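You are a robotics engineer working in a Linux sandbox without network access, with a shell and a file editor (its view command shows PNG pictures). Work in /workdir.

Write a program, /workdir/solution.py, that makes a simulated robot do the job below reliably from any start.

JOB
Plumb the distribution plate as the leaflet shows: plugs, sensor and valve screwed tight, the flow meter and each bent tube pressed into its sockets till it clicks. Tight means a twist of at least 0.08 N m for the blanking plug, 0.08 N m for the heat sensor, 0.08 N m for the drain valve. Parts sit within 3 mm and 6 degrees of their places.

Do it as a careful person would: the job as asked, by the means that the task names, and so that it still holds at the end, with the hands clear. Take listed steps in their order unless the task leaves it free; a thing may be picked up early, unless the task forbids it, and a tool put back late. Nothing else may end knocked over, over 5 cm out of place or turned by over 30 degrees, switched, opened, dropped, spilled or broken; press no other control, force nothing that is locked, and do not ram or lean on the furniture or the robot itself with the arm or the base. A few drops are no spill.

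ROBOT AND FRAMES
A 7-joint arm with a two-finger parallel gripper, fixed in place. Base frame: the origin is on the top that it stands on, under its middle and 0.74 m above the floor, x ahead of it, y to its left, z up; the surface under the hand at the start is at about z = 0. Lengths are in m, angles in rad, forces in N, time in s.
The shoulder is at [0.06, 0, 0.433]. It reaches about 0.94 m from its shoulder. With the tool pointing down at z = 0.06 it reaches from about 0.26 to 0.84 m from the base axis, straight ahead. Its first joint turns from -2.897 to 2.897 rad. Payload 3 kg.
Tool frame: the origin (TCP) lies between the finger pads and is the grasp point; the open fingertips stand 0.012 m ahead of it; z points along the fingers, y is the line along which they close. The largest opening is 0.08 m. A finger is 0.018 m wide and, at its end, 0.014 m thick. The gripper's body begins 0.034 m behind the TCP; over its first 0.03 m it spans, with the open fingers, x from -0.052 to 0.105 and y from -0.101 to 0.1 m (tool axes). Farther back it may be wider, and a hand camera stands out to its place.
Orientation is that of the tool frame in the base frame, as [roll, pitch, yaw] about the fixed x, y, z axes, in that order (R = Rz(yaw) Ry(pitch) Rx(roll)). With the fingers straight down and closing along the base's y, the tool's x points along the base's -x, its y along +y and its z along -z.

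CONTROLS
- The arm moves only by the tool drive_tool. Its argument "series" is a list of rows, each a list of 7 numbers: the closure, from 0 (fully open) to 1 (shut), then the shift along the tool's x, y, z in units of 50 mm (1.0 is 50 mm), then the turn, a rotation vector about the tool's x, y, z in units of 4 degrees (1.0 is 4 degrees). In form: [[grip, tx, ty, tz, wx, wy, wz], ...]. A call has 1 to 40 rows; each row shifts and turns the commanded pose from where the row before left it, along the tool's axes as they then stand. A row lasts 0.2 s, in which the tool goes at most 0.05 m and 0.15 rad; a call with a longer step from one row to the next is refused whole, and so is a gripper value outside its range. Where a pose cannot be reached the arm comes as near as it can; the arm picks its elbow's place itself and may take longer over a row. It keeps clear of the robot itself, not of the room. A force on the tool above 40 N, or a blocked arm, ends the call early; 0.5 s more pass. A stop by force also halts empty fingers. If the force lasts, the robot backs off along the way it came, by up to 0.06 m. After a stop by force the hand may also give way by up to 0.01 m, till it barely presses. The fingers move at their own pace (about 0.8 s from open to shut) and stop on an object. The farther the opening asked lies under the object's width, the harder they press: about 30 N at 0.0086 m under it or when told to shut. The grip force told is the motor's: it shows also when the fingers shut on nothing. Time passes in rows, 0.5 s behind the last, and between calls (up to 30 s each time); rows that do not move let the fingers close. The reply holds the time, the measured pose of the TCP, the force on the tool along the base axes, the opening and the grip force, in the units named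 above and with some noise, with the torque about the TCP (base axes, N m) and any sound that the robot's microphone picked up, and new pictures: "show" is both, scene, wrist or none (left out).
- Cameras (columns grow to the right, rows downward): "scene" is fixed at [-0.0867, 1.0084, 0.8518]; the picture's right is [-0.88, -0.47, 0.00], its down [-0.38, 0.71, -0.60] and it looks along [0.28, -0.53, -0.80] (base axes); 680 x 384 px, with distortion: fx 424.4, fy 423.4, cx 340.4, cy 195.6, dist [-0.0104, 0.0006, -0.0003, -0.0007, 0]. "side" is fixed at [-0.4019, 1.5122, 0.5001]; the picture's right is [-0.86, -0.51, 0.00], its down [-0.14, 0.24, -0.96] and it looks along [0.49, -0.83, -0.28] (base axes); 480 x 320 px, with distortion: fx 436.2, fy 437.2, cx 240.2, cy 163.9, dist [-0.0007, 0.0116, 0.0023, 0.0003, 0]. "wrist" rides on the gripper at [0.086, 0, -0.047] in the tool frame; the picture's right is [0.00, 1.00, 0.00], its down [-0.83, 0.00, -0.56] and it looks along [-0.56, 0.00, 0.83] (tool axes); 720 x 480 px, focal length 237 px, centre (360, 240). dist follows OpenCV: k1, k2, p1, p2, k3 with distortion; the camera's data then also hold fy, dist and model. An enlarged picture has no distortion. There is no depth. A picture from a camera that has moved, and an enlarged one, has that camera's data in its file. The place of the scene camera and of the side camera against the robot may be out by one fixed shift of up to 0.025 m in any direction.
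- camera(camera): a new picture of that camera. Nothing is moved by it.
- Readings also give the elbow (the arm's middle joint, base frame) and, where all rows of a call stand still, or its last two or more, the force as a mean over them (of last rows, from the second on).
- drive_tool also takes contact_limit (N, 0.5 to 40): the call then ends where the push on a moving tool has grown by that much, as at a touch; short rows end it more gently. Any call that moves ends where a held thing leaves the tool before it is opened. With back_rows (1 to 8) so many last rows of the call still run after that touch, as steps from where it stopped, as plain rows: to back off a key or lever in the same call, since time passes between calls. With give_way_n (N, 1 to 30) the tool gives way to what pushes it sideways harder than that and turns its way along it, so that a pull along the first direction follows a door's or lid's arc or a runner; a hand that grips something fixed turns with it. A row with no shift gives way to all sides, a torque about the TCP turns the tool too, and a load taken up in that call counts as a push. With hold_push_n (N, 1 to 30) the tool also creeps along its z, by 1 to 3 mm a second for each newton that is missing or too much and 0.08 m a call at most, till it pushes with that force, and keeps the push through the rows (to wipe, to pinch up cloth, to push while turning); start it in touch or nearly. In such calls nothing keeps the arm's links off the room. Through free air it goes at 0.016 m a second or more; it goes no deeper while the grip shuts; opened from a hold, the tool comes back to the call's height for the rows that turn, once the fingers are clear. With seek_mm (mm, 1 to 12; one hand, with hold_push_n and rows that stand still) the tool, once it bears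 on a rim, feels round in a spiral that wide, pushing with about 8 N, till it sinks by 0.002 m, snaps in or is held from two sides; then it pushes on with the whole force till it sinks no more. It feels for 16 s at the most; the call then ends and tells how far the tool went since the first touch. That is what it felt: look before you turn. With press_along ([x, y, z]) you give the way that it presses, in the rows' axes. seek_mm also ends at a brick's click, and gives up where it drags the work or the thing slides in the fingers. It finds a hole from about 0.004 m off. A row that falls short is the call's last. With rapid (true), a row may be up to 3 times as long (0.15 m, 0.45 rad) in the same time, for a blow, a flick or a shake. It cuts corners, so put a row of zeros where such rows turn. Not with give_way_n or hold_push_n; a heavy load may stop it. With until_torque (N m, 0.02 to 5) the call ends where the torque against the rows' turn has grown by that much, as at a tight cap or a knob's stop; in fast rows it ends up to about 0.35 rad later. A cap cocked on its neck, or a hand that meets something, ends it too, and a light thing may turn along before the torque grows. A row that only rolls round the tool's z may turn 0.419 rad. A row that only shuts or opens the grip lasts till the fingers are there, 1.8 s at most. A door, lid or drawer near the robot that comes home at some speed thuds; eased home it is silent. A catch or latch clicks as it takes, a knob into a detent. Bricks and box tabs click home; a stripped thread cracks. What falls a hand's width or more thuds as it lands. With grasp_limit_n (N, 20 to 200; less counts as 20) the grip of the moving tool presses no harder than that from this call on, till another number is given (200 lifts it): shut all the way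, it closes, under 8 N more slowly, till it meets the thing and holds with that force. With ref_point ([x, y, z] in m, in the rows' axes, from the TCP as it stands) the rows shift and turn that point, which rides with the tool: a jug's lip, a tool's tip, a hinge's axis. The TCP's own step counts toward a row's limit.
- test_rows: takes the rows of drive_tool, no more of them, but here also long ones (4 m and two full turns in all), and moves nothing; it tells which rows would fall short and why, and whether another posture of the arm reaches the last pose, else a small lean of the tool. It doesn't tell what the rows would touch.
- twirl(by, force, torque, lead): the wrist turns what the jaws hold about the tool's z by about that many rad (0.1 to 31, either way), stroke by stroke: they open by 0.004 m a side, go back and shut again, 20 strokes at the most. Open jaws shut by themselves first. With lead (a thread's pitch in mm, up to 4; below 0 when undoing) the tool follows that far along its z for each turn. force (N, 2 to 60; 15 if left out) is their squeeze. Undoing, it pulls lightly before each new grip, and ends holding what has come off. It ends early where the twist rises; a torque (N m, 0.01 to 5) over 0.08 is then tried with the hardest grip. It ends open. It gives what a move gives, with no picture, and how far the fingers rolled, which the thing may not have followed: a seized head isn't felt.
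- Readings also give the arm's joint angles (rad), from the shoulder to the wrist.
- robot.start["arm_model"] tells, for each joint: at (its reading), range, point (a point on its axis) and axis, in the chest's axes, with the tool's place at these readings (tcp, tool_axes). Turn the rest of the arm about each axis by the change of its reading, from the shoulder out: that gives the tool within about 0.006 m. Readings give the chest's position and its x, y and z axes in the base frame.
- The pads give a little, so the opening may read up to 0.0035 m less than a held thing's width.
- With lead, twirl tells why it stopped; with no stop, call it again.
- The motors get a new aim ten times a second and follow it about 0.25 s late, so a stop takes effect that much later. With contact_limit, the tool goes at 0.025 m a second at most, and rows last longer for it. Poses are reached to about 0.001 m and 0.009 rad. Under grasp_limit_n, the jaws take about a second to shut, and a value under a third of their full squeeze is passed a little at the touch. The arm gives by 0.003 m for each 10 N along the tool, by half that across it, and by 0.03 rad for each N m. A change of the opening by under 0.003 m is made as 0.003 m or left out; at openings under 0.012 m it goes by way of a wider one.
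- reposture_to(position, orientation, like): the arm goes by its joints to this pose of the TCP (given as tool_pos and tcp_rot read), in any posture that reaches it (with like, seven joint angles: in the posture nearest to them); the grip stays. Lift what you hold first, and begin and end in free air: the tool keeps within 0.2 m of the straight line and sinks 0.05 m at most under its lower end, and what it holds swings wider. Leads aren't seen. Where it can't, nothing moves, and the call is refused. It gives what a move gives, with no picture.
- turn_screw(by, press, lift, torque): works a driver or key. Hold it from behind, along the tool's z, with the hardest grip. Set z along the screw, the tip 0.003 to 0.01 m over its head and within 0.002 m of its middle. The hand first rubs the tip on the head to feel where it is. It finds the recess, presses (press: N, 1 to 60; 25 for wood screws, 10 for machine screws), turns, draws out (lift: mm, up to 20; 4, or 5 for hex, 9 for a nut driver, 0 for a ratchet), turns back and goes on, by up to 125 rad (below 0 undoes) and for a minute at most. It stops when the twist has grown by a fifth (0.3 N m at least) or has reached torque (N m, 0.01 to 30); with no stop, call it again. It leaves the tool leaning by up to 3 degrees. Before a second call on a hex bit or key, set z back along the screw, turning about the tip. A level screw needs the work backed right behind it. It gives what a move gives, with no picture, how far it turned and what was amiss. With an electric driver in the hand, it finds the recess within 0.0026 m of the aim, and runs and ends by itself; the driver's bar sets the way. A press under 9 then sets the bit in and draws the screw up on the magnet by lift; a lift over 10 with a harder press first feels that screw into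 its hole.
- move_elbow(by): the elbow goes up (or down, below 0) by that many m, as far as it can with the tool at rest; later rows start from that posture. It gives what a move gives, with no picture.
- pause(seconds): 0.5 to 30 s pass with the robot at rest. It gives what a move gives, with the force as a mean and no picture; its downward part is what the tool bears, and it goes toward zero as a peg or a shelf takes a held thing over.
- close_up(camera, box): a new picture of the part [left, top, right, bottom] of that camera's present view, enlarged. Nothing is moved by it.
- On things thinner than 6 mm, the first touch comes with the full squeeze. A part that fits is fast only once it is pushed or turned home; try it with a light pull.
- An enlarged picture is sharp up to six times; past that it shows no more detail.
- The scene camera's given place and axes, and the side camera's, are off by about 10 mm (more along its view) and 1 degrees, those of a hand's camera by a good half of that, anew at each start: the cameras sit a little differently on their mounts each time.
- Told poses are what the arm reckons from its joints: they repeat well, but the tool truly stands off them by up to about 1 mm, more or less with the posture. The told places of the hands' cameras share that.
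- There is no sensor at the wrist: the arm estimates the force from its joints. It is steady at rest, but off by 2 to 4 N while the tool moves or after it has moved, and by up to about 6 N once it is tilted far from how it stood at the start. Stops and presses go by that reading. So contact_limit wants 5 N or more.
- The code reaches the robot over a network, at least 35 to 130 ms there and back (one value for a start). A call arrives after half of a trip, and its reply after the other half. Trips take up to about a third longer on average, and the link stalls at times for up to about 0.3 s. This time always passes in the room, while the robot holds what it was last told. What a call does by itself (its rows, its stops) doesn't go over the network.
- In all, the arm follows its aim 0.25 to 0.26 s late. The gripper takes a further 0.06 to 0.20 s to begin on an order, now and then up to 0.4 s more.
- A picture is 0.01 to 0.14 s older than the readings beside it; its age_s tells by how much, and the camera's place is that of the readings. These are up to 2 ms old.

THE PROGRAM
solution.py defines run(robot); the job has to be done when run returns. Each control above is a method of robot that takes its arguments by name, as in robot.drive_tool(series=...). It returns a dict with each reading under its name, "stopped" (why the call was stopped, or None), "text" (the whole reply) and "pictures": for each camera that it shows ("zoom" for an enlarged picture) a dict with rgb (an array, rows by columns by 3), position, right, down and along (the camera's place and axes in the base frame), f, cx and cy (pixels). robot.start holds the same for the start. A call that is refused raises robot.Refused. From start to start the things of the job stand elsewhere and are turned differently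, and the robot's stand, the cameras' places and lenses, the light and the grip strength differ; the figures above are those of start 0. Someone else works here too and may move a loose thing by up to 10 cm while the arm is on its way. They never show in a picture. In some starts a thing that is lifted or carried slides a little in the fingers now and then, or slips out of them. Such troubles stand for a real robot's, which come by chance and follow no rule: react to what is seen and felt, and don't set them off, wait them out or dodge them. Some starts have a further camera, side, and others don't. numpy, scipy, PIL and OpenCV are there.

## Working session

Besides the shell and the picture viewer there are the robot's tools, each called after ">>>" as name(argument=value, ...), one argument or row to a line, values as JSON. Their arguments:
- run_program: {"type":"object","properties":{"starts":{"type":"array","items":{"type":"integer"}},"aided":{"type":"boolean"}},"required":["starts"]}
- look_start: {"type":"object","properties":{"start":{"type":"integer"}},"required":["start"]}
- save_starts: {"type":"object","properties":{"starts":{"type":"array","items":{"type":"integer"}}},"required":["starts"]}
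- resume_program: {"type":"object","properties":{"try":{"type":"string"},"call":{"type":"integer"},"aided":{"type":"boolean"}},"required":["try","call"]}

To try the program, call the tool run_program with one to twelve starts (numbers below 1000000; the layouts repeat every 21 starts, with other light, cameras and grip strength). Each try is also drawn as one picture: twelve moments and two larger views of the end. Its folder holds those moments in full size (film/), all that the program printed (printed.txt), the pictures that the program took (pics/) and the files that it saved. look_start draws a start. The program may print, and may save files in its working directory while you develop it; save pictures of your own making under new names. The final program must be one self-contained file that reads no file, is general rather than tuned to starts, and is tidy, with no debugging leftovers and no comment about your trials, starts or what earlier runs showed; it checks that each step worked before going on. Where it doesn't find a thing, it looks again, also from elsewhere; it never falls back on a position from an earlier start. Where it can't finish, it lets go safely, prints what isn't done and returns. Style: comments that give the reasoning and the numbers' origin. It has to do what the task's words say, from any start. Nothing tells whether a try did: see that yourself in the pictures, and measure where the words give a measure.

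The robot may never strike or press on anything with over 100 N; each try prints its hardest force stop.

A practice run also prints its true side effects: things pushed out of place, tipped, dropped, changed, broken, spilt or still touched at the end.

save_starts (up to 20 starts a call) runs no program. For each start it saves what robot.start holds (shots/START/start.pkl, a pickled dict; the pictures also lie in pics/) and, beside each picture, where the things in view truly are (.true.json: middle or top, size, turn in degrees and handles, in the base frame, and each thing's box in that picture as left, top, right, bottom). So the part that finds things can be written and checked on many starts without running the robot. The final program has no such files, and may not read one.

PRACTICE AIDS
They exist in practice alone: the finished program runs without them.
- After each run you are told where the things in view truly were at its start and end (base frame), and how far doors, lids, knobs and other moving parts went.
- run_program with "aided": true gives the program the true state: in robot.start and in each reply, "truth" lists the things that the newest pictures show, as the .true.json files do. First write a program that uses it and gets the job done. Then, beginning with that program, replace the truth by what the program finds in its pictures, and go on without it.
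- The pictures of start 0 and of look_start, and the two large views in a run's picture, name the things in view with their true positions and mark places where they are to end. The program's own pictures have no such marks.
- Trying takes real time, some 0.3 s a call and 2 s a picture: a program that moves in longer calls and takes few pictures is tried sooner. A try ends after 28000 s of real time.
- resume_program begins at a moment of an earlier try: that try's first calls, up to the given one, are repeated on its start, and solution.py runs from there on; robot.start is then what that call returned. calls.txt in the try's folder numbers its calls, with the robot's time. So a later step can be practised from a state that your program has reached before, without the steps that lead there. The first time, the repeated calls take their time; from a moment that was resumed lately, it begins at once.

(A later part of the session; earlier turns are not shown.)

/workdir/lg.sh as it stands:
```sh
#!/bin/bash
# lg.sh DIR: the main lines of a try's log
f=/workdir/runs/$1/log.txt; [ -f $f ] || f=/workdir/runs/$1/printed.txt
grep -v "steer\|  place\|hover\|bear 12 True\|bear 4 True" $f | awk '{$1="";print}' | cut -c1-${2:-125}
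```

```bash
cd /workdir; cat src/80_work.py
```

```text
# ------------------------------------------------------------------------------------------------
# Taking and leaving parts
# ------------------------------------------------------------------------------------------------

GIVE = 0.0003           # m for each N that the arm gives along the tool
# Between the pads a part can slide and roll, but hardly shift across or swivel; in the frame of its hold.
SLIP = np.array([0.003, 0.0005, 0.003, 8 * DEG, 4 * DEG, 0.5 * DEG])


class Load:
    """A part in the fingers, with its pose in the tool frame and its width as the fingers read it."""

    def __init__(self, part, grip, pose, width):
        self.part, self.kind, self.grip, self.pose, self.width = part, part.model, grip, pose, width

    @property
    def skin(self):
        return put(self.pose, self.kind.skin[::3])


def check_hold(cell):
    """Notes where the held part is now, or that it is gone."""
    arm, load = cell.arm, cell.load
    load.part.pose = arm.pose @ load.pose
    if arm.width < 0.005:
        cell.load = None
        lose(cell, load.part)
        raise Trouble(f'the {load.kind.name} is not in the fingers')


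def last_look(cell, move):
    """Sees from the standoff that the part is still there, and takes out the arm's error at this posture."""
    part, kind = move.part, move.part.model
    views = part.views + [cell.snap(put(part.pose, kind.skin), 40).grained(put(part.pose, kind.middle), 0.0005)]
    sigma = np.array([0.0015] * 3 + [0.0003 / kind.size] * 3)
    pose, found, seen = fit_outline(kind, part.pose, views, screen(cell.things(part)), sigma, 0.0012, 0.0008, move.grip.hold)
    if seen[-1] > 3 and found[-1] / seen[-1] < 0.4 * found[:-1].sum() / seen[:-1].sum():
        raise Trouble(f'the {kind.name} has been moved')
    point = put(move.turn, move.grip.hold[:3, 3])
    part.pose = shifted(part.pose, put(pose, point) - put(part.pose, point))


def take(cell, move, screwing):
    """Closes the fingers on the part with the move's grip."""
    arm, part, kind, grip = cell.arm, move.part, move.part.model, move.grip
    arm.grip(grip.width + 2 * cell.play)
    hand = part.pose @ move.turn @ grip.hand
    cell.failed.append(hand)        # till the move has worked
    travel(arm, backed(hand), cell.things(), then=errand(hand, screwing))
    last_look(cell, move)
    part.views = []
    hand = part.pose @ move.turn @ grip.hand
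    if not arm.reaches([hand]):
        raise Trouble(f'the {kind.name} is out of reach')
    go(arm, [backed(hand, 0.035)])
    if feel(arm, backed(hand, 0.003)):
        feel(arm, hand)
    # A hand that stopped short will do as long as the pads, which end at z = 0.012, still cover the hold.
    pose = shifted(inv(grip.hand), put(inv(arm.pose), hand[:3, 3]) * [1, 0, 1])
    if put(pose, grip.hold[:3, 3])[2] > 0.0105 or apart(arm.pose, hand)[0] > 0.006:
        raise Trouble(f'the fingers met something on their way to the {kind.name}')
    arm.grip(0)
    cell.load = Load(part, grip, pose, arm.width)
    check_hold(cell)
    if not grip.rough and abs(arm.width - grip.width + 0.0007) > 0.003:
        let_go(cell)
        raise Trouble(f'the fingers did not close squarely on the {kind.name}')


def lift_off(cell):
    """Lifts the held part clear of what it stood in. Tells whether it came free; else it is left as it was."""
    start = cell.arm.pose
    free = feel(cell.arm, lifted(start, 0.03), 12)
    if not free and cell.arm.width > 0.005:
        feel(cell.arm, start)
    check_hold(cell)
    return free


def let_go(cell):
    """Opens the fingers round the part, and draws them back."""
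    arm, load = cell.arm, cell.load
    load.part.pose, cell.load = arm.pose @ load.pose, None
    arm.grip(max(load.width, load.grip.width) + 2 * cell.play)
    if not feel(arm, backed(arm.pose, 0.035)):
        raise Trouble('the fingers are caught')
    go(arm, [backed(arm.pose, STANDOFF - 0.035)])


def relax(arm, idle):
    """Takes the push off, so that the hand does not spring down when it opens."""
    for _ in range(4):
        push = arm.force[2] - idle[2]
        if push < 4:
            break
        go(arm, [lifted(arm.pose, GIVE * (push - 1))], rest=2)


def carry_to(cell, goal, height, screwing=False):
    """Brings the held part to a height over the goal."""
    load, hand = cell.load, goal @ inv(cell.load.pose)
    try:
        travel(cell.arm, lifted(hand, height), cell.things(load.part), load.skin, errand(hand, screwing))
    finally:
        check_hold(cell)


def second_view(cell, part, error=np.eye(4)):
    """The part as the fixed camera sees it, in a list that is empty if that camera could not be calibrated.

    The hand's camera sees a held tube edge-on, and so cannot tell how far it has slid along the pads.
    error takes the plate's true pose to the one that it seems to have from the hand.
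    """
    if not cell.scene_known:
        return []
    view = cell.snap_from_afar(put(part.pose, part.model.skin))
    view.pose = error @ view.pose
    return [view]


def fit_in_hand(cell, views, wobble):
    """Finds the held part's pose anew, also where it has slid by more than a fit reaches. Gives its score."""
    load, hand = cell.load, cell.arm.pose
    kind, hold = load.kind, load.grip.hold
    views = [view.grained(hand[:3, 3], 0.00025) for view in views]

    def fitted(pose, trust):
        pose, found, seen = fit_outline(kind, pose, views, screen(cell.fitted), SLIP, 0.0015, wobble, hold)
        return trust * found.sum() / (seen.sum() + 3), pose

    slips = np.random.default_rng(0).normal(size=(2500, 6)) * SLIP * np.linspace(0.3, 2, 2500)[:, None]
    poses = hand @ load.pose @ hold @ np.array([nudge(slip) for slip in slips]) @ inv(hold)
    poses, scores = climb(kind, poses[np.argsort(-rough_score(kind, poses, views))[:30]], views)
    others = poses[spread_out(signature(kind, poses), np.argsort(-scores), 0.002, 3)]
    score, pose = best_first([fitted(hand @ load.pose, 1)] + [fitted(pose, 0.9) for pose in others])[0]
    load.pose = inv(hand) @ pose
    check_hold(cell)
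    return score


def set_down(cell, goal):
    """Puts the held part down on the table, about at the goal."""
    arm, load = cell.arm, cell.load
    carry_to(cell, goal, 0.025)
    if not load.grip.rough:
        fit_in_hand(cell, second_view(cell, load.part) + [cell.snap(put(load.part.pose, load.kind.skin))], 0.001)
    hand = goal @ inv(load.pose)
    if least_gap(cell.things(load.part), [hand], np.r_[PALM_SKIN, finger_skin(load.width + 2 * cell.play)])[0] < -0.001:
        hand = goal @ load.grip.hand        # the part has slid too far for the hand to make up for it
    feel(arm, lifted(hand, 0.012))
    arm.follow([], rest=3)
    idle = arm.force
    feel(arm, hand, 7)
    check_hold(cell)
    relax(arm, idle)
    let_go(cell)


# ------------------------------------------------------------------------------------------------
# Fitting parts
# ------------------------------------------------------------------------------------------------

LEAD = 0.001337         # of the threads, measured over their three turns
TIGHT = 0.15            # N m; nearly twice the least that counts as tight, and the threads bear it
PRESS = 28              # N; push fits need 24 N at most, and the force reading is off by up to 4 N
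HOME = 0.002            # seated parts show within 1 mm of their seats, and loose ones stand 2 to 4 mm higher


def look_at_place(cell, part, place):
    """Pictures of the part and its place, and the place as it shows from the hand, with the arm's error in it."""
    # The spacing of the next sockets tells the plate's distance.
    around = put(place, part.model.feet)[:, None] + np.r_[np.eye(3)[:2], -np.eye(3)[:2]] * 0.045
    view = cell.snap(np.r_[put(part.pose, part.model.skin), around.reshape(-1, 3)])
    sigma = np.array([0.001, 0.001, 0.0006, 0.004, 0.004, 0.004])
    plate, found, seen = fit_outline(PLATE, cell.plate, [view], screen(cell.fitted + cell.loose), sigma, 0.0015,
                                     pivot=inv(cell.plate) @ place)
    if found[0] < 0.2 * seen[0]:
        raise Trouble('the plate does not show clearly')
    error = plate @ inv(cell.plate)
    return second_view(cell, part, error) + [view], error @ place


def aim(cell, place):
    """Looks at the held part over its place. Gives the pose of the hand that puts it there."""
    load = cell.load
    check_hold(cell)
    views, goal = look_at_place(cell, load.part, place)
    if fit_in_hand(cell, views, 0.0002) < 0.2:
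        raise Trouble(f'the {load.kind.name} does not show clearly in the fingers')
    hand = goal @ inv(load.pose)
    if load.kind.screwed:           # the hand stays upright, since it is to turn about its own axis
        if tilt(load.pose) > 8 * DEG:
            raise Trouble(f'the {load.kind.name} sits askew in the fingers')
        hand = shifted(place @ load.grip.hand, goal[:3, 3] - (place @ load.grip.hand @ load.pose)[:3, 3])
    points = np.r_[PALM_SKIN, finger_skin(load.width + 0.004)]
    if least_gap(cell.things(load.part), [hand], points)[0] < -0.001 or not cell.arm.reaches([hand]):
        raise Trouble(f'the {load.kind.name} has slid too far in the fingers')
    return hand


def steer(arm, load, hand, heights):
    """Lowers the part to the heights over the hand's goal in turn. Gives how far its feet are off at the end.

    Joints that stand still stick, so errors are best taken out on the way down.
    """
    for height in heights:
        go(arm, [lifted(hand, height)], 0.004, rest=2)
    feet = put(load.pose, load.kind.feet)
    return length((put(arm.pose, feet) - put(hand, feet))[:, :2]).max()


def bear_down(cell, idle, force, done=lambda: False):
    """Lowers the hand in steps worth 4 N till it pushes with the force, or done() holds. Tells which."""
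    for _ in range(30):
        if done():
            return True
        if cell.arm.force[2] - idle[2] > force:
            break
        go(cell.arm, [lifted(cell.arm.pose, -4 * GIVE)], rest=2)
        check_hold(cell)
    return False


def lower_in(cell, place):
    """Sets the held part's feet into their holes. Gives the force that the idle hand reads."""
    arm, load = cell.arm, cell.load
    rim = mouth(load.kind)
    carry_to(cell, place, rim + 0.022, load.kind.screwed)
    steer(arm, load, aim(cell, place), rim + np.array([0.012, 0.008]))
    for _ in range(4):
        hand = aim(cell, place)
        for _ in range(3):
            if steer(arm, load, hand, rim + np.array([0.005, 0.003, 0.0015])) < 0.0004:
                break
        idle = arm.force

        def under(height):
            return arm.pose[2, 3] - hand[2, 3] < height

        if load.kind.screwed:       # its thread meets the port's 0.3 mm under the rim
            bear_down(cell, idle, 4, lambda: under(rim - 0.002))
            if under(rim + 0.002):
                return idle
        else:                       # its feet slide down to 3 mm over their seats
            if not bear_down(cell, idle, 12, lambda: under(0.005)):
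                relax(arm, idle)
                arm.follow([], rest=5, hold_push_n=10, seek_mm=3, press_along=(-arm.pose[2, :3]).tolist())
                check_hold(cell)
            if under(0.007):
                return idle
        relax(arm, idle)
        go(arm, [lifted(hand, rim + 0.008)], 0.004, rest=2)
    raise Trouble(f'the {load.kind.name} does not go into its holes')


def turn(cell, way):
    """Screws the held part in (way 1) or out (-1), stroke by stroke. Gives why the last stroke was stopped."""
    arm, start, turned = cell.arm, cell.arm.pose, 0.0
    for _ in range(round(4.5 * 2 * np.pi / STROKE)):        # the threads have three turns
        reply = arm.note(cell.robot.twirl(by=way * STROKE, lead=way * LEAD * 1000, torque=TIGHT))
        arm.opening, turned = arm.width, turned + abs(reply['fingers rolled'])
        if reply['stopped']:
            return reply['stopped']
        go(arm, [lifted(start, -way * LEAD * turned / 2 / np.pi)], rest=2)
    return ''


def screw_in(cell):
    """Screws the held part in. Tells whether it came tight."""
    return 'twist' in turn(cell, 1)


def press_in(cell, idle):
    """Presses the held part down till it clicks. Tells whether it did, or else withstands a light pull."""
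    arm = cell.arm
    fast = bear_down(cell, idle, PRESS, lambda: any('snap' in sound for sound in arm.sounds))
    relax(arm, idle)
    if not fast:
        start = arm.pose
        go(arm, [lifted(start, 0.003)], rest=3)
        fast = arm.pose[2, 3] - start[2, 3] < 0.0012 and arm.force[2] - idle[2] < -3
        go(arm, [lifted(arm.pose, -0.003)], rest=2)
    return fast


def heights_over_seat(cell, part, place):
    """How high the part's feet show over their seats, in fits from two heights; best first."""
    part.pose = place
    views, goal = look_at_place(cell, part, place)
    views = [view.grained(goal[:3, 3], 0.00025) for view in views]
    sigma = np.array([0.0002, 0.0002, 0.003, 0.01, 0.02, 0.002])
    fits = [fit_outline(part.model, lifted(goal, rise), views, screen(cell.things(part)), sigma, 0.0015, 0.0002)
            for rise in (0, 0.003)]
    return [put(inv(goal) @ pose, part.model.feet)[:, 2].max() if score > 0.25 else np.inf
            for score, pose in best_first([(found.sum() / (seen.sum() + 3), pose) for pose, found, seen in fits])]


def is_home(cell, part, place):
    """Whether the part is seen to sit at its place. Seen edge-on, a tube does not show its height."""
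    if max(heights_over_seat(cell, part, place)) < HOME:
        return True
    hands = cell.vantages(put(place, part.model.middle), 0.2)[0]
    if len(hands):
        sights = unit(carry(hands, CAMERA[None, :3, 3])[:, 0] - place[:3, 3])
        travel(cell.arm, hands[np.argmax(abs(sights @ place[:3, 1]))], cell.things())
    return heights_over_seat(cell, part, place)[0] < HOME


def advance(cell, part, place):
    """Makes one move toward fitting the part. Tells whether it is fitted now."""
    arm = cell.arm
    move = first_move(cell, part, lambda *args: plan_step(*args, place))
    if not move:
        raise Trouble(f'there is no way to take hold of the {part.model.name}')
    begun, last = (move.part is part and in_its_holes(part.model, pose, place) for pose in (part.pose, move.goal))
    part = move.part
    take(cell, move, begun and part.model.screwed)
    arm.sounds.clear()
    idle = arm.force
    # A thread that has not caught is lifted and aimed anew; a part that stands in its sockets is only pressed.
    if not (begun and last and not part.model.screwed) and lift_off(cell):
        cell.failed.pop()
        if not last:
            set_down(cell, move.goal)
            return False
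        idle = lower_in(cell, move.goal)
    elif not begun:
        let_go(cell)
        raise Trouble(f'the {part.model.name} is caught')
    fast = screw_in(cell) if part.model.screwed else press_in(cell, idle)
    let_go(cell)
    if not fast:
        raise Trouble(f"the {part.model.name} did not {'come tight' if part.model.screwed else 'click'}")
    if not is_home(cell, part, move.goal):
        raise Trouble(f'the {part.model.name} does not sit at its place')
    cell.loose.remove(part)
    cell.fitted.append(part)
    if len(cell.loose) + len(cell.fitted) == len(STEPS):
        cell.searches = 0
    return True


# ------------------------------------------------------------------------------------------------
# The job
# ------------------------------------------------------------------------------------------------


def clear_hand(cell):
    """Puts down what the hand still holds, in the rest that is nearest to how it is held, and draws back."""
    arm, load = cell.arm, cell.load
    if load:
        arm.grip(0)
        check_hold(cell)
        lift_off(cell)
        kind, now = load.kind, load.part.pose
        rest = max(kind.rests, key=lambda rest: rest[2, :3] @ now[2, :3])
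        poses = [now @ frame(swing(rest[2, :3], now[2, :3])), now]
        goals = np.concatenate([parking(kind, on_table(kind, pose), open_spots(cell, load.part, 3)) for pose in poses])
        costs, blockers = access(cell, load.part, goals, goals @ inv(load.pose), np.full(len(goals), load.width))
        costs += 10 * np.array([len(some) for some in blockers]) + (np.arange(len(goals)) >= len(goals) / 2)
        load.grip = load.grip._replace(hand=inv(load.pose))
        set_down(cell, goals[np.argmin(costs)])
    elif least_gap(cell.things(), [arm.pose], finger_skin(arm.width))[0] < 0.02:
        feel(arm, backed(arm.pose, 0.04))


def persist(cell, action, tries):
    """Repeats the action till it tells of success, and clears the hand after any trouble."""
    troubled = False
    for _ in range(tries):
        try:
            if troubled:
                clear_hand(cell)
            troubled = False
            if action():
                return True
        except (Trouble, cell.robot.Refused) as trouble:
            print(f'Trying again, since {trouble}.')
            troubled = True
    return False


def look_over_table(cell):
    settle_doubts(cell, take_stock(cell, cell.survey()))
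    return True


def work_on(cell, kind, place):
    """Finds a part of the kind and advances it by one move. Tells whether it is fitted now."""
    find_missing(cell)
    parts = [part for part in cell.loose if part.model is kind]
    if not parts:
        search_table(cell)
        return False
    part = min(parts, key=lambda part: (not in_its_holes(kind, part.pose, place), part.troubles // 2, lean(part.pose)))
    part.troubles += 1
    fitted = advance(cell, part, place)
    part.troubles -= 1
    return fitted


def withdraw(cell):
    clear_hand(cell)
    cell.arm.follow([lifted(cell.arm.pose, 0.1)])
    return True


def run(robot):
    cell = Cell(robot)
    if persist(cell, lambda: look_over_table(cell), 3):
        for kind, place in STEPS:
            if not persist(cell, lambda: work_on(cell, kind, cell.plate @ place), 16):
                break
    persist(cell, lambda: withdraw(cell), 3)
    left = [kind.name for kind, _ in STEPS[len(cell.fitted):]]
    print('Not done: ' + ', '.join(left) + '.' if left else 'All parts are fitted.')
```

```bash
cd /workdir; cat src/70_grasp.py
```

```text
# ------------------------------------------------------------------------------------------------
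# Choosing how to hold a part. Costs are in rough units of one extra move of a part.
# ------------------------------------------------------------------------------------------------

PLAY = 0.004            # on either side of a part between the open fingers
STANDOFF = 0.05         # the hand comes and goes straight along its fingers for this far
MOST_TILT = 65 * DEG
STROKE = 60 * DEG       # one turn of the hand in screwing; short enough for the port next to the robot's stand
TIP_GAP, PALM_GAP = 0.0012, 0.0035      # arm and sight err by about 1 mm; the palm's shape is less sure
PALM_CORNERS = PALM_SKIN[ConvexHull(PALM_SKIN).vertices]
IN_THE_WAY = 1.2        # the cost of clearing one loose part away first
# Where on the pads a hold may lie (tool x and z), and the cost. The corners reach what lies flat.
PAD_SPOTS = [(0, 0.003, 0), (0, 0.0075, 0.1), (0.006, 0.0085, 0.3), (-0.006, 0.0085, 0.3)]

Grip = namedtuple('Grip', 'hand hold width rough')          # the hand and the hold in the part's frame
Move = namedtuple('Move', 'part cost leaving grip turn goal blockers')      # leaving is the goal's share of the cost


def mouth(kind):
    """The height of the holes' rims over a seated part's feet."""
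    return (PORT_TOP if kind.screwed else SOCKET_TOP) - SEATED


def hand_skin(openings):
    """Points on the hand at each opening, and the gap that each point should keep."""
    tips = finger_skin(openings)
    points = np.concatenate([tips, np.broadcast_to(PALM_SKIN, (len(tips), *PALM_SKIN.shape))], 1)
    return points, np.r_[np.full(tips.shape[1], TIP_GAP), np.full(len(PALM_SKIN), PALM_GAP)]


def backed(hands, by=STANDOFF):
    return hands @ frame(p=-Z * by)


def lifted(poses, by):
    return frame(p=Z * by) @ poses


def ride(poses, points):
    """Each set of points under its own pose."""
    return points @ poses[:, :3, :3].transpose(0, 2, 1) + poses[:, None, :3, 3]


def tilt(hands):
    return np.arccos(np.clip(-hands[..., 2, 2], -1, 1))


def squeeze(slack, ample=0.004):
    """The cost of a narrow margin; no margin at all rules a pose out."""
    return np.where(slack < 0, np.inf, 0.4 * (1 - np.minimum(slack / ample, 1)) ** 2)


def leaning(ups, widths):
    """The tilts of hands, given the third rows of their poses; endless if too great or if the hand is in the table."""
    angle = np.arccos(np.clip(-ups[:, 2], -1, 1))
    tip = ups[:, 3] + 0.012 * ups[:, 2] - 0.009 * abs(ups[:, 0]) - (widths / 2 + PLAY + 0.014) * abs(ups[:, 1])
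    angle[(angle > MOST_TILT) | (tip < TIP_GAP)] = np.inf
    for some in batches(np.flatnonzero(np.isfinite(angle)), 10000):
        angle[some[(ups[some, :3] @ PALM_CORNERS.T).min(1) + ups[some, 3] < PALM_GAP]] = np.inf
    return angle


class Grips:
    """All ways to take a part where it is: its holds, with the hand at any pitch and any spot of the pads.

    A round part counts as lying in any of its turns, which begin with a level x axis. Rolls and pitches
    are tried in steps; offset moves them on by parts of a step, to find a grip that lies in between.
    """

    def __init__(self, part, offset=(0, 0)):
        kind, self.part, self.turns = part.model, part, np.eye(4)[None]
        frames, widths, costs = (np.array(column) for column in zip(*kind.holds))
        if kind.screwed:
            self.turns = frame(rot(Z * (np.arctan2(-part.pose[2, 0], part.pose[2, 1]) + offset[0] * 15 * DEG))) @ kind.turns
        elif kind is not METER:
            frames = frames @ frame(rot(X * offset[0] * ROLL_STEP))
        # To stand up what lies takes nearly all the pitch that the hand's shape allows.
        step = 5 if lean(part.pose) > 10 * DEG else 7.5 if kind.screwed else 15
        pitches = (np.arange(0, 360, step) + offset[1] * step) * DEG
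        ways = np.array([frame(rot(Y * pitch)) @ frame(p=[-x, 0, -z]) for pitch in pitches for x, z, _ in PAD_SPOTS])
        tilts = np.array([leaning((up @ frames @ ways).transpose(1, 0, 2).reshape(-1, 4), np.repeat(widths, len(ways)))
                          for up in (part.pose @ self.turns)[:, 2]])
        usable = np.flatnonzero(np.isfinite(tilts).any(0))
        holds, way = np.divmod(usable, len(ways))
        self.tilts, self.hands = tilts[:, usable], frames[holds] @ ways[way]
        self.holds, self.widths, self.rough = frames[holds], widths[holds], costs[holds] >= ROUGH
        self.levers = length((frames[holds, :3, 3] - kind.skin.mean(0))[:, :2])
        self.costs = costs[holds] + 3 * self.levers + np.array(PAD_SPOTS)[way % len(PAD_SPOTS), 2]
        self.kind, self.starts = kind, part.pose @ self.turns

    def __getitem__(self, i):
        return Grip(self.hands[i], self.holds[i], self.widths[i], self.rough[i])

    def axial(self):
        """The grips in which a roll of the hand turns the part about its own axis."""
        return (tilt(self.hands) < DEG) & (length(self.hands[:, :2, 3]) < 0.001) & ~self.rough

    def fits(self, some):
        """Whether the hand gets round the part, and touches it with its pads only."""
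        shut, wide = hand_skin(self.widths[some])[0], hand_skin(self.widths[some] + PLAY)[0]
        points = np.concatenate([ride(self.hands[some], shut), ride(backed(self.hands[some], 0.025), wide)], 1)
        return distance([Thing(self.kind, np.eye(4))], points, 0.001).min(1) > -0.0008

    def blindness(self, some):
        """From 0 to 1, how little the hand's camera sees of the part's feet."""
        rim = np.array([rot(Z * k * np.pi / 4) @ [0.0075, 0, 0.002] for k in range(8)])
        points = np.tile((self.kind.feet[:, None] + rim).reshape(-1, 3), (len(some), 1, 1))
        in_hand = ride(np.linalg.inv(self.hands[some]), points)
        eyes = np.broadcast_to(carry(self.hands[some], CAMERA[None, :3, 3]), points.shape)
        seen = ~self.kind.shape.hides(points.reshape(-1, 3), eyes).reshape(len(some), -1)
        ahead = put(inv(CAMERA), in_hand)
        seen &= (abs(ahead[..., :2]) * FOCAL < ahead[..., 2:] * (CENTRE - 15)).all(-1)
        for width in np.unique(self.widths[some]):
            rows = self.widths[some] == width
            seen[rows] &= ~Shape(fingers(width)).hides(in_hand[rows].reshape(-1, 3), CAMERA[:3, 3]).reshape(rows.sum(), -1)
        # A foot seen from straight above tells little, even where nothing covers it.
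        slant = length(unit(eyes - points)[..., :2])
        share = np.minimum((seen * np.minimum(slant / 0.3, 1)).reshape(len(some), -1, 8).sum(2) / 4, 1)
        return 1 - 0.85 * share.max(1) - 0.15 * share.min(1)


def errand(hands, screwing=False):
    """The poses that the hand has to reach when it takes or leaves a part."""
    return [backed(hands), hands, lifted(hands, 0.035)] + ([hands @ frame(rot(Z * STROKE))] if screwing else [])


def access(cell, part, poses, hands, widths):
    """What it costs to take or leave the part at each pose with each hand, and which loose parts are in the way."""
    skin, margins = hand_skin(np.minimum(widths + 2 * cell.play, OPEN))
    others = [thing for thing in cell.loose if thing is not part]
    slack, loose_slack = np.full(len(hands), 0.004), np.full((len(hands), len(others)), 0.004)
    alive = np.arange(len(hands))
    for back, up in (0, 0), (STANDOFF, 0), (0, 0.025), (0, 0.06), (STANDOFF, 0.05):
        gaps = np.maximum(margins, 0.003) if back else margins * cell.caution
        points = ride(lifted(backed(hands[alive], back), up), skin[alive])
        slack[alive] = np.minimum(slack[alive], (clearance(cell.fixtures + cell.fitted, points, 0.008) - gaps).min(1))
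        points, alive = points[slack[alive] >= 0], alive[slack[alive] >= 0]
        if not len(alive):
            break
        # The part may touch its neighbours where it lies, but it must not be caught under one.
        load = carry(lifted(poses[alive], up / 2), part.model.skin[::3])
        for k, thing in enumerate(others):
            if length(hands[alive, :3, 3] - thing.pose[:3, 3]).min() < 0.35:
                near = np.minimum((distance([thing], points, 0.009) - gaps).min(1) - 0.001,
                                  3 * (distance([thing], load, 0.001).min(1) + 0.001))
                loose_slack[alive, k] = np.minimum(loose_slack[alive, k], near)
    room = np.full(len(hands), -1.0)
    if len(alive):
        room[alive] = postures_for(cell.arm, cell.fixtures, errand(hands[alive]))[1]
    blocked = loose_slack < 0
    slack = np.minimum(slack, np.where(blocked, 1, loose_slack).min(1, initial=1))
    clearing = np.where(blocked, [np.inf if thing in cell.waiting else IN_THE_WAY + 2 * lean(thing.model.rests[0]) for thing in others], 0).sum(1)
    shunned = sum((abs(hands - failed)[:, :3] < [0.25, 0.25, 0.25, 0.015]).all((1, 2)) for failed in cell.failed)
    return (squeeze(slack) + squeeze(room - 0.04, 0.3) + clearing + 0.7 * shunned ** 2,
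            [{thing for thing, flag in zip(others, row) if flag} for row in blocked])


def plan_move(cell, grips, goals, extra, limit, exact=False):
    """The cheapest way, under limit, to bring a part to one of the goals; None if there is none.

    extra is a further cost for each grip. An exact move wants an upright hand and the feet in sight.
    The grips are tried in the order of their tilts' cost, till the rest cannot beat the best so far.
    """
    part, starts = grips.part, grips.starts
    if not len(goals) or np.all(extra >= limit):
        return None
    ending = leaning(goals[0, 2] @ grips.hands, grips.widths)       # the goals differ in spot and heading only
    bound = grips.costs + extra + (1.0 if exact else 0.3) * ending + 0.3 * grips.tilts
    order = np.argsort(bound, axis=None)[:min(np.isfinite(bound).sum(), 9000)]
    best, ends = None, {}
    for turn, some in (np.unravel_index(chunk, bound.shape) for chunk in batches(order, 60)):
        if bound[turn[0], some[0]] >= limit:
            break
        costs = bound[turn, some] + (0.6 * grips.blindness(some) if exact else 0)
        keep = (costs < limit) & grips.fits(some)
        if not keep.any():
            continue
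        turn, some, costs = turn[keep], some[keep], costs[keep]
        taking, blockers = access(cell, part, starts[turn], starts[turn] @ grips.hands[some], grips.widths[some])
        for k in np.argsort(costs + taking):
            if costs[k] + taking[k] >= limit:
                break
            g = some[k]
            if g not in ends:
                hands = goals @ grips.hands[g]
                leaving, more = access(cell, part, goals, hands, np.full(len(goals), grips.widths[g]))
                if exact and grips.kind.screwed:        # a stroke takes the hand on through the goals before it
                    sweep = [np.arange(len(goals)) - k for k in range(round(STROKE * len(goals) / 2 / np.pi) + 1)]
                    leaving, more = leaving[sweep].max(0), [set().union(*(more[i] for i in row)) for row in zip(*sweep)]
                    leaving[postures_for(cell.arm, cell.fixtures, errand(hands, True))[1] < 0.04] = np.inf
                ends[g] = leaving.min(), goals[leaving.argmin()], more[leaving.argmin()]
            cost = costs[k] + taking[k] + ends[g][0]
            if cost < limit:
                best = Move(part, cost, ends[g][0], grips[g], grips.turns[turn[k]], ends[g][1], blockers[k] | ends[g][2])
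                limit = cost - 0.06
    return best


def open_spots(cell, part, count=2):
    """Spots of the table with much room round them, well within reach.

    A part that is only in the way leaves the best spot to the parts that have to be gripped anew.
    """
    size = part.model.size
    grid = np.array([[x, y, 0] for x in np.arange(-0.38, 0.5 - size, 0.02) for y in np.arange(size - 0.33, 0.33 - size, 0.02)])
    spots = put(cell.plate, grid) * [1, 1, 0]
    free = np.min([distance(cell.things(part), spots + Z * z, 0.25) for z in (0.01, 0.04, 0.08)], 0) - size
    remote = 0.6 * np.maximum(abs(length(spots[:, :2] - SHOULDER) - 0.53) - 0.1, 0) + 0.02 * length(spots - part.pose[:3, 3])
    if cell.waiting:
        free = np.minimum(free, length(spots - spots[np.argmax(np.minimum(free, 0.12) - remote)]) - size - 0.05)
    return spots[spread_out(spots, np.argsort(remote - np.minimum(free, 0.1)), 0.08, count)]


def parking(kind, pose, spots):
    """The pose, with the part's middle over each spot, at all headings."""
    pose = shifted(pose, -put(pose, kind.middle) * [1, 1, 0])
    return np.array([frame(rot(Z * k * np.pi / 6), spot) @ pose for spot in spots for k in range(12)])


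def on_table(kind, pose):
    return shifted(pose, -Z * put(pose, kind.skin)[:, 2].min())


def height_of_weight(kind, pose):
    return put(on_table(kind, pose), kind.skin.mean(0))[2]


def landings(kind, rest):
    """Poses in which a part can be let go so that it ends in the rest, each with a cost.

    The hand cannot pitch by a full quarter turn close to the table. So the part may still lean, by
    two thirds of the angle at which it would tip, and may fall the last few mm.
    """
    poses = [(rest, 0)]
    for side in 1, -1:
        for angle in side * np.array([3, 6, 12, 18]) * DEG:
            near, nearer = (height_of_weight(kind, rest @ frame(rot(X * angle * k))) for k in (1.6, 1.4))
            if near <= nearer:
                break
            poses.append((on_table(kind, rest @ frame(rot(X * angle))), 0.2 + 2 * abs(angle)))
    return sorted([(lifted(pose, drop), cost + 120 * drop) for pose, cost in poses for drop in (0, 0.003, 0.006)],
                  key=lambda row: row[1])


def plan_fitting(cell, grips, place):
    """The move that takes a part to its place at once, if one is to be had."""
    # A long tube that is pushed near one end does not click, and has to be gripped again.
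    extra = np.where(grips.axial(), 0, np.inf) if grips.kind.screwed else np.minimum(grips.levers / 0.07, 0.8) ** 2
    return plan_move(cell, grips, place @ grips.kind.turns, extra, 7, exact=True)


def plan_standing(cell, grips, limit=9):
    """A move that stands a part up at an open spot, if it can stand."""
    kind, best = grips.kind, None
    if lean(kind.rests[0]) < DEG and limit > 1:
        spots = open_spots(cell, grips.part)
        for pose, cost in landings(kind, kind.rests[0])[:1 if lean(grips.starts[0]) < 10 * DEG else None]:
            extra = np.where(grips.rough, np.inf, 1 + cost)
            best = plan_move(cell, grips, parking(kind, pose, spots), extra, best.cost - 0.1 if best else limit) or best
    return best


def plan_lying(cell, grips, limit, useful=lambda pose: True):
    """A move that lays a part down at an open spot, in a pose that is useful."""
    kind, now = grips.kind, on_table(grips.kind, grips.starts[0])
    rests = sorted([rest for rest in kind.rests if 60 * DEG < lean(rest) < 100 * DEG], key=lambda rest: -rest[2, :3] @ now[2, :3])
    options = [(pose, np.where(grips.rough, np.inf, 1.5 + cost)) for rest in rests[:2] for pose, cost in landings(kind, rest)]
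    if lean(now) < 120 * DEG and height_of_weight(kind, now) < height_of_weight(kind, rests[0]) + 0.008:
        options.insert(0, (lifted(now, 0.002), 1.5))
    spots, tries = open_spots(cell, grips.part, 3), 0
    for pose, extra in options:
        goals = parking(kind, pose, spots)
        while tries < 16 and (move := plan_move(cell, grips, goals, extra, limit)):
            if useful(move.goal):
                return move
            tries += 1
            goals = goals[(np.array([apart(goal, move.goal) for goal in goals]) > [0.07, 40 * DEG]).any(1)]
    return None


def ever_bolder(cell):
    """Offsets for the grips to try while no move is found; in the second round the hand keeps less room."""
    for cell.caution, cell.play in (1, PLAY), (0.2, 0.6 * PLAY):
        yield from [(0, 0), (0.5, 0), (0, 0.5), (0.5, 0.5)]


def plan_aside(cell, part):
    """A move that takes a part out of the way, if there is one."""
    for offset in ever_bolder(cell):
        grips = Grips(part, offset)
        if move := plan_standing(cell, grips) or plan_lying(cell, grips, 9):
            return move
    return None


def in_its_holes(kind, pose, place):
    feet = put(pose, kind.feet)[:, None] - put(place, kind.feet)
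    return length(feet).min(1).max() < mouth(kind) + 0.001 and lean(pose) < 10 * DEG


def plan_step(cell, part, place):
    """The next move toward fitting a part, if there is one: to its place, or to where it can be gripped better."""
    def grips_at(pose):
        grips = Grips(Thing(part.model, pose))
        grips.part = part
        return grips

    def useful(pose):
        settled = max(part.model.rests, key=lambda rest: rest[2, :3] @ pose[2, :3])
        pose = pose @ frame(swing(settled[2, :3], pose[2, :3]))
        grips = grips_at(on_table(part.model, pose))
        return lean(settled) < DEG or plan_standing(cell, grips, 4.5) or plan_fitting(cell, grips, place)

    for offset in ever_bolder(cell):
        grips = Grips(part, offset)
        if in_its_holes(part.model, part.pose, place):      # a push fit is pressed once more, and nearer its middle
            if move := (plan_fitting(cell, grips, place) if part.model.screwed else
                        plan_move(cell, grips, part.pose[None], 20 * grips.levers, 7)):
                return move
        direct = plan_fitting(cell, grips, place)
        parked = plan_standing(cell, grips, direct.cost - 0.1 if direct else 9)
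        if direct and parked:
            later = plan_fitting(cell, grips_at(parked.goal), place)
            if not later or parked.cost + later.cost > direct.cost:
                parked = None
        best = parked or direct
        if not best or best.blockers:       # getting it out as it lies may be easier than clearing the way
            parked = plan_lying(cell, grips, best.cost - best.leaving - 1.5 if best else 9, useful) or parked
        if parked or direct:
            return parked or direct
    return None


def first_move(cell, part, plan, waiting=()):
    """The planned move of the part, or the one that has to come before it since another part is in the way.

    A part that cannot be moved aside is planned round. Gives None if no move is left.
    """
    locate(cell, part)
    stuck = []
    while True:
        cell.waiting = [*waiting, *stuck]
        move = plan(cell, part)
        if not move or not move.blockers:
            return move
        stuck.append(max(move.blockers, key=lambda thing: thing.model.size))
        if move := first_move(cell, stuck[-1], plan_aside, [*waiting, part]):
            return move
```

```bash
cd /workdir; ./lg.sh 034_start44 150 | wc -l; ./lg.sh 034_start44 170 | head -150
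```

```text
163
 8 inspect plug 0.66 [283.3 101.02 7.85] lean 0 err [-0.7 0. -0.1] tilt 0.0/0
 8 plan plug 1.71 t0/0 hold [ 0. 0. 12.] !gold t True
 24 inspect gold 0.72 [551.4 275.31 34.52] lean 0 err [ 1.4 0.3 -2.6] tilt 0.1/0
 24 aside gold 1.00 t0/0 hold [ 0. -0. 62.]
 44 took call 23 w 12.9 short [0.47 0. 0.38]
 55 inhand 0.78 #0 [0.92 0.74] [19. 13.] shift [1.4 0.1 1. ] rot [-3.1 0.3 0. ] err [-0.4 -1.8 -2.8] tilt 3.1/3
 66 set down, call 38
 77 inspect plug 0.67 [283.25 100.88 7.85] lean 0 err [-0.7 -0.1 -0.1] tilt 0.0/0
 77 plan plug 0.51 t0/0 hold [ 0. 0. 12.] True
 87 wrist out [ 0.24 0.42 0.07 0. 0. -0.37] True
 93 took call 57 w 17.3 short [0.37 0. 0.76]
 93 STOP 58 drive_tool stopped in row 8: the held thing left the tool [283.7 100.7 42. ] [2.7, 2.0, -0.8]
 97 EXC call 59 the blanking plug is not in the fingers | lift_off check_hold
 97 search plug [0.28 0.1 0.03]
 110 stock ['green', 'red', 'orange', 'blue', 'gold', 'meter', 'white', 'silver', 'sensor', 'valve', 'plug', 'plug'] doubt ['plug', 'plug']
 116 inspect plug 0.38 [283.61 77.27 8.81] lean 83 err [-1.4 -3.7 -1.2] tilt 82.8/90
 127 inspect plug 0.72 [355.47 39.64 7.85] lean 0 err [-0.5 -0.4 -0.1] tilt 0.0/0
 137 wrist out [ 0.27 0.06 0.15 0.19 -0.25 0.66] True
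 141 inspect plug 0.68 [355.66 39.82 7.85] lean 0 err [-0.3 -0.2 -0.1] tilt 0.0/0
 141 plan plug 2.65 t0/0 hold [ 0. 0. 12.] !blanki False
 154 inspect plug 0.73 [355.45 39.69 7.85] lean 0 err [-0.6 -0.3 -0.1] tilt 0.0/0
 154 aside plug None
 154 plan plug None None
 154 EXC call 100 there is no way to take hold of the blanking plug |
 194 inspect plug 0.69 [355.37 39.91 7.85] lean 0 err [-0.6 -0.1 -0.1] tilt 0.0/0
 194 plan plug 2.67 t0/0 hold [ 0. 0. 12.] !blanki False
 207 inspect plug 0.71 [355.53 39.94 7.85] lean 0 err [-0.5 -0.1 -0.1] tilt 0.0/0
 207 aside plug None
 207 plan plug None None
 207 EXC call 115 there is no way to take hold of the blanking plug |
 248 inspect plug 0.67 [355.46 39.83 7.85] lean 0 err [-0.5 -0.2 -0.2] tilt 0.2/0
 248 plan plug 2.67 t0/0 hold [ 0. 0. 12.] !blanki False
 260 inspect plug 0.75 [355.37 40.01 7.85] lean 0 err [-0.6 0. -0.1] tilt 0.0/0
 260 aside plug None
 260 plan plug None None
 260 EXC call 129 there is no way to take hold of the blanking plug |
 298 wrist out [ 0.26 -0.04 0.14 0.43 -0.24 1.06] True
 301 inspect plug 0.69 [355.41 40. 7.85] lean 0 err [-0.6 -0. -0.1] tilt 0.0/0
 301 plan plug 2.65 t0/0 hold [ 0. 0. 12.] !blanki False
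 313 inspect plug 0.69 [355.29 40.06 7.85] lean 0 err [-0.7 0.1 -0.2] tilt 0.2/0
 313 aside plug None
 313 plan plug None None
 313 EXC call 144 there is no way to take hold of the blanking plug |
 351 wrist out [ 0.26 -1.01 0.14 0.43 -0.24 1.06] True
 354 inspect plug 0.69 [ 259.75 -218.58 7.85] lean 0 err [-0.2 0.4 -0.2] tilt 0.1/0
 354 plan plug 0.42 t0/0 hold [ 0. 0. 12.] True
 367 took call 162 w 17.7 short [-0.09 0. 0.36]
 378 inhand 0.36 #0 [0. 0.43] [ 0. 15.] shift [-0.3 0.1 -0.3] rot [-0. -0.1 -0. ] err [ 0.4 -0.1 -0.4] tilt 0.1/0
 382 inhand 0.35 #0 [0. 0.43] [ 0. 15.] shift [-0.6 0.1 -0.7] rot [-0. 0. 0.] err [ 0.5 -0.1 -0.3] tilt 0.2/0
 394 bear 4 False [ 1.1 -3.6 5.1] z 3.8
 572 turn 1 the twist at the wrist rose to the torque asked for rolled 3.0
 577 SEAT plug [0.3 0.2] err [-0.2 0. -0.8] tilt 0.0/0 call 229
 588 wrist out [ 0.26 -0.04 0.14 0.43 -0.24 1.06] True
 592 inspect plug 0.73 [355.24 40.09 7.85] lean 0 err [-0.8 0.1 -0.1] tilt 0.0/0
 592 plan plug 2.75 t0/0 hold [ 0. 0. 12.] !blanki False
 604 inspect plug 0.72 [355.54 40.22 7.85] lean 0 err [-0.5 0.2 -0.1] tilt 0.0/0
 604 aside plug None
 604 plan plug None None
 604 EXC call 246 there is no way to take hold of the blanking plug |
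 641 inspect plug 0.74 [355.3 39.92 7.85] lean 0 err [-0.7 -0.1 -0.1] tilt 0.0/0
 641 plan plug 2.65 t0/0 hold [ 0. 0. 12.] !blanki False
 654 inspect plug 0.73 [355.32 40.13 7.85] lean 0 err [-0.7 0.1 -0.1] tilt 0.0/0
 654 aside plug None
 654 plan plug None None
 654 EXC call 260 there is no way to take hold of the blanking plug |
 689 wrist out [ 0.28 0.03 0.15 0.26 -0.17 0.98] True
 694 inspect plug 0.65 [355.29 40.2 7.85] lean 0 err [-0.7 0.2 -0.1] tilt 0.0/0
 694 plan plug 2.65 t0/0 hold [ 0. 0. 12.] !blanki False
 706 wrist out [ 0.28 0.03 0.15 0.26 -0.17 0.98] True
 706 inspect plug 0.67 [355.19 40. 7.85] lean 0 err [-0.8 -0. -0.1] tilt 0.0/0
 706 aside plug None
 706 plan plug None None
 706 EXC call 277 there is no way to take hold of the blanking plug |
 737 wrist out [ 0.26 -0.04 0.14 0.43 -0.24 1.06] True
 746 inspect plug 0.68 [355.04 40.26 7.85] lean 0 err [-1. 0.3 -0.1] tilt 0.0/0
 746 plan plug 2.75 t0/0 hold [ 0. 0. 12.] !blanki False
 758 inspect plug 0.73 [355.24 39.91 7.85] lean 0 err [-0.8 -0.1 -0.1] tilt 0.0/0
 758 aside plug None
 758 plan plug None None
 758 EXC call 290 there is no way to take hold of the blanking plug |
 796 inspect plug 0.75 [355.22 39.98 7.85] lean 0 err [-0.8 -0. -0.1] tilt 0.0/0
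 796 plan plug 2.66 t0/0 hold [ 0. 0. 12.] !blanki False
 809 inspect plug 0.70 [355.27 40.11 7.85] lean 0 err [-0.7 0.1 -0.1] tilt 0.0/0
 809 aside plug None
 809 plan plug None None
 809 EXC call 304 there is no way to take hold of the blanking plug |
 844 wrist out [ 0.28 0.03 0.15 0.26 -0.17 0.98] True
 849 inspect plug 0.65 [355.28 39.98 7.85] lean 0 err [-0.7 -0. -0.1] tilt 0.0/0
 849 plan plug 2.65 t0/0 hold [ 0. 0. 12.] !blanki False
 861 wrist out [ 0.28 0.03 0.15 0.26 -0.17 0.98] True
 861 inspect plug 0.67 [355.31 39.89 7.85] lean 0 err [-0.7 -0.1 -0.1] tilt 0.0/0
 861 aside plug None
 861 plan plug None None
 861 EXC call 321 there is no way to take hold of the blanking plug |
 903 inspect plug 0.74 [355.29 40.18 7.85] lean 0 err [-0.7 0.2 -0.1] tilt 0.0/0
 903 plan plug 2.74 t0/0 hold [ 0. 0. 12.] !blanki False
 913 wrist out [ 0.28 0.03 0.15 0.26 -0.17 0.98] True
 913 inspect plug 0.66 [355.31 40.04 7.85] lean 0 err [-0.7 0. -0.1] tilt 0.0/0
 913 aside plug None
 913 plan plug None None
 913 EXC call 336 there is no way to take hold of the blanking plug |
 944 wrist out [ 0.28 0.03 0.15 0.26 -0.17 0.98] True
 949 inspect plug 0.68 [355.26 39.93 7.85] lean 0 err [-0.7 -0.1 -0.1] tilt 0.0/0
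 949 plan plug 2.75 t0/0 hold [ 0. 0. 12.] !blanki False
 962 inspect plug 0.71 [355.24 39.81 7.85] lean 0 err [-0.8 -0.2 -0.1] tilt 0.0/0
 962 aside plug None
 962 plan plug None None
 962 EXC call 352 there is no way to take hold of the blanking plug |
 1000 wrist out [ 0.28 0.03 0.15 0.26 -0.17 0.98] True
 1004 inspect plug 0.73 [355.47 39.89 7.85] lean 0 err [-0.5 -0.1 -0.1] tilt 0.0/0
 1004 plan plug 2.65 t0/0 hold [ 0. 0. 12.] !blanki False
 1018 inspect plug 0.75 [355.32 39.84 7.85] lean 0 err [-0.7 -0.2 -0.1] tilt 0.0/0
 1018 aside plug None
 1018 plan plug None None
 1018 EXC call 367 there is no way to take hold of the blanking plug |
 1055 wrist out [ 0.26 -0.04 0.14 0.43 -0.24 1.06] True
 1058 inspect plug 0.72 [355.3 40.15 7.85] lean 0 err [-0.7 0.2 -0.1] tilt 0.0/0
 1058 plan plug 2.65 t0/0 hold [ 0. 0. 12.] !blanki False
 1066 inspect plug 0.65 [355.21 39.63 7.85] lean 0 err [-0.8 -0.4 -0.1] tilt 0.0/0
 1066 aside plug None
 1066 plan plug None None
 1066 EXC call 381 there is no way to take hold of the blanking plug |
 1106 inspect plug 0.72 [355.36 39.87 7.85] lean 0 err [-0.6 -0.1 -0.1] tilt 0.0/0
 1106 plan plug 2.74 t0/0 hold [ 0. 0. 12.] !blanki False
 1115 wrist out [ 0.28 0.03 0.15 0.26 -0.17 0.98] True
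 1120 inspect plug 0.68 [355.43 40.09 7.85] lean 0 err [-0.6 0.1 -0.1] tilt 0.0/0
 1120 aside plug None
 1120 plan plug None None
 1120 EXC call 396 there is no way to take hold of the blanking plug |
 1157 wrist out [ 0.28 0.03 0.15 0.26 -0.17 0.98] True
 1157 inspect plug 0.66 [355.48 40.08 7.85] lean 0 err [-0.5 0.1 -0.1] tilt 0.0/0
 1157 plan plug 2.73 t0/0 hold [ 0. 0. 12.] !blanki False
 1175 inspect plug 0.74 [355.27 40.04 7.85] lean 0 err [-0.7 0. -0.1] tilt 0.0/0
 1175 aside plug None
 1175 plan plug None None
 1175 EXC call 411 there is no way to take hold of the blanking plug |
 1214 inspect plug 0.75 [355.48 39.92 7.85] lean 0 err [-0.5 -0.1 -0.1] tilt 0.0/0
 1214 plan plug 2.65 t0/0 hold [ 0. 0. 12.] !blanki False
 1224 wrist out [ 0.26 -0.04 0.14 0.43 -0.24 1.06] True
 1228 inspect plug 0.72 [355.17 40.09 7.85] lean 0 err [-0.8 0.1 -0.1] tilt 0.0/0
 1228 aside plug None
 1228 plan plug None None
 1228 EXC call 426 there is no way to take hold of the blanking plug |
 1266 inspect plug 0.72 [355.61 39.8 7.85] lean 0 err [-0.4 -0.2 -0.1] tilt 0.0/0
 1266 plan plug 2.65 t0/0 hold [ 0. 0. 12.] !blanki False
 1276 wrist out [ 0.26 -0.04 0.14 0.43 -0.24 1.06] True
 1279 inspect plug 0.73 [355.5 39.81 7.85] lean 0 err [-0.5 -0.2 -0.1] tilt 0.0/0
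 1279 aside plug None
 1279 plan plug None None
 1279 EXC call 440 there is no way to take hold of the blanking plug |
```

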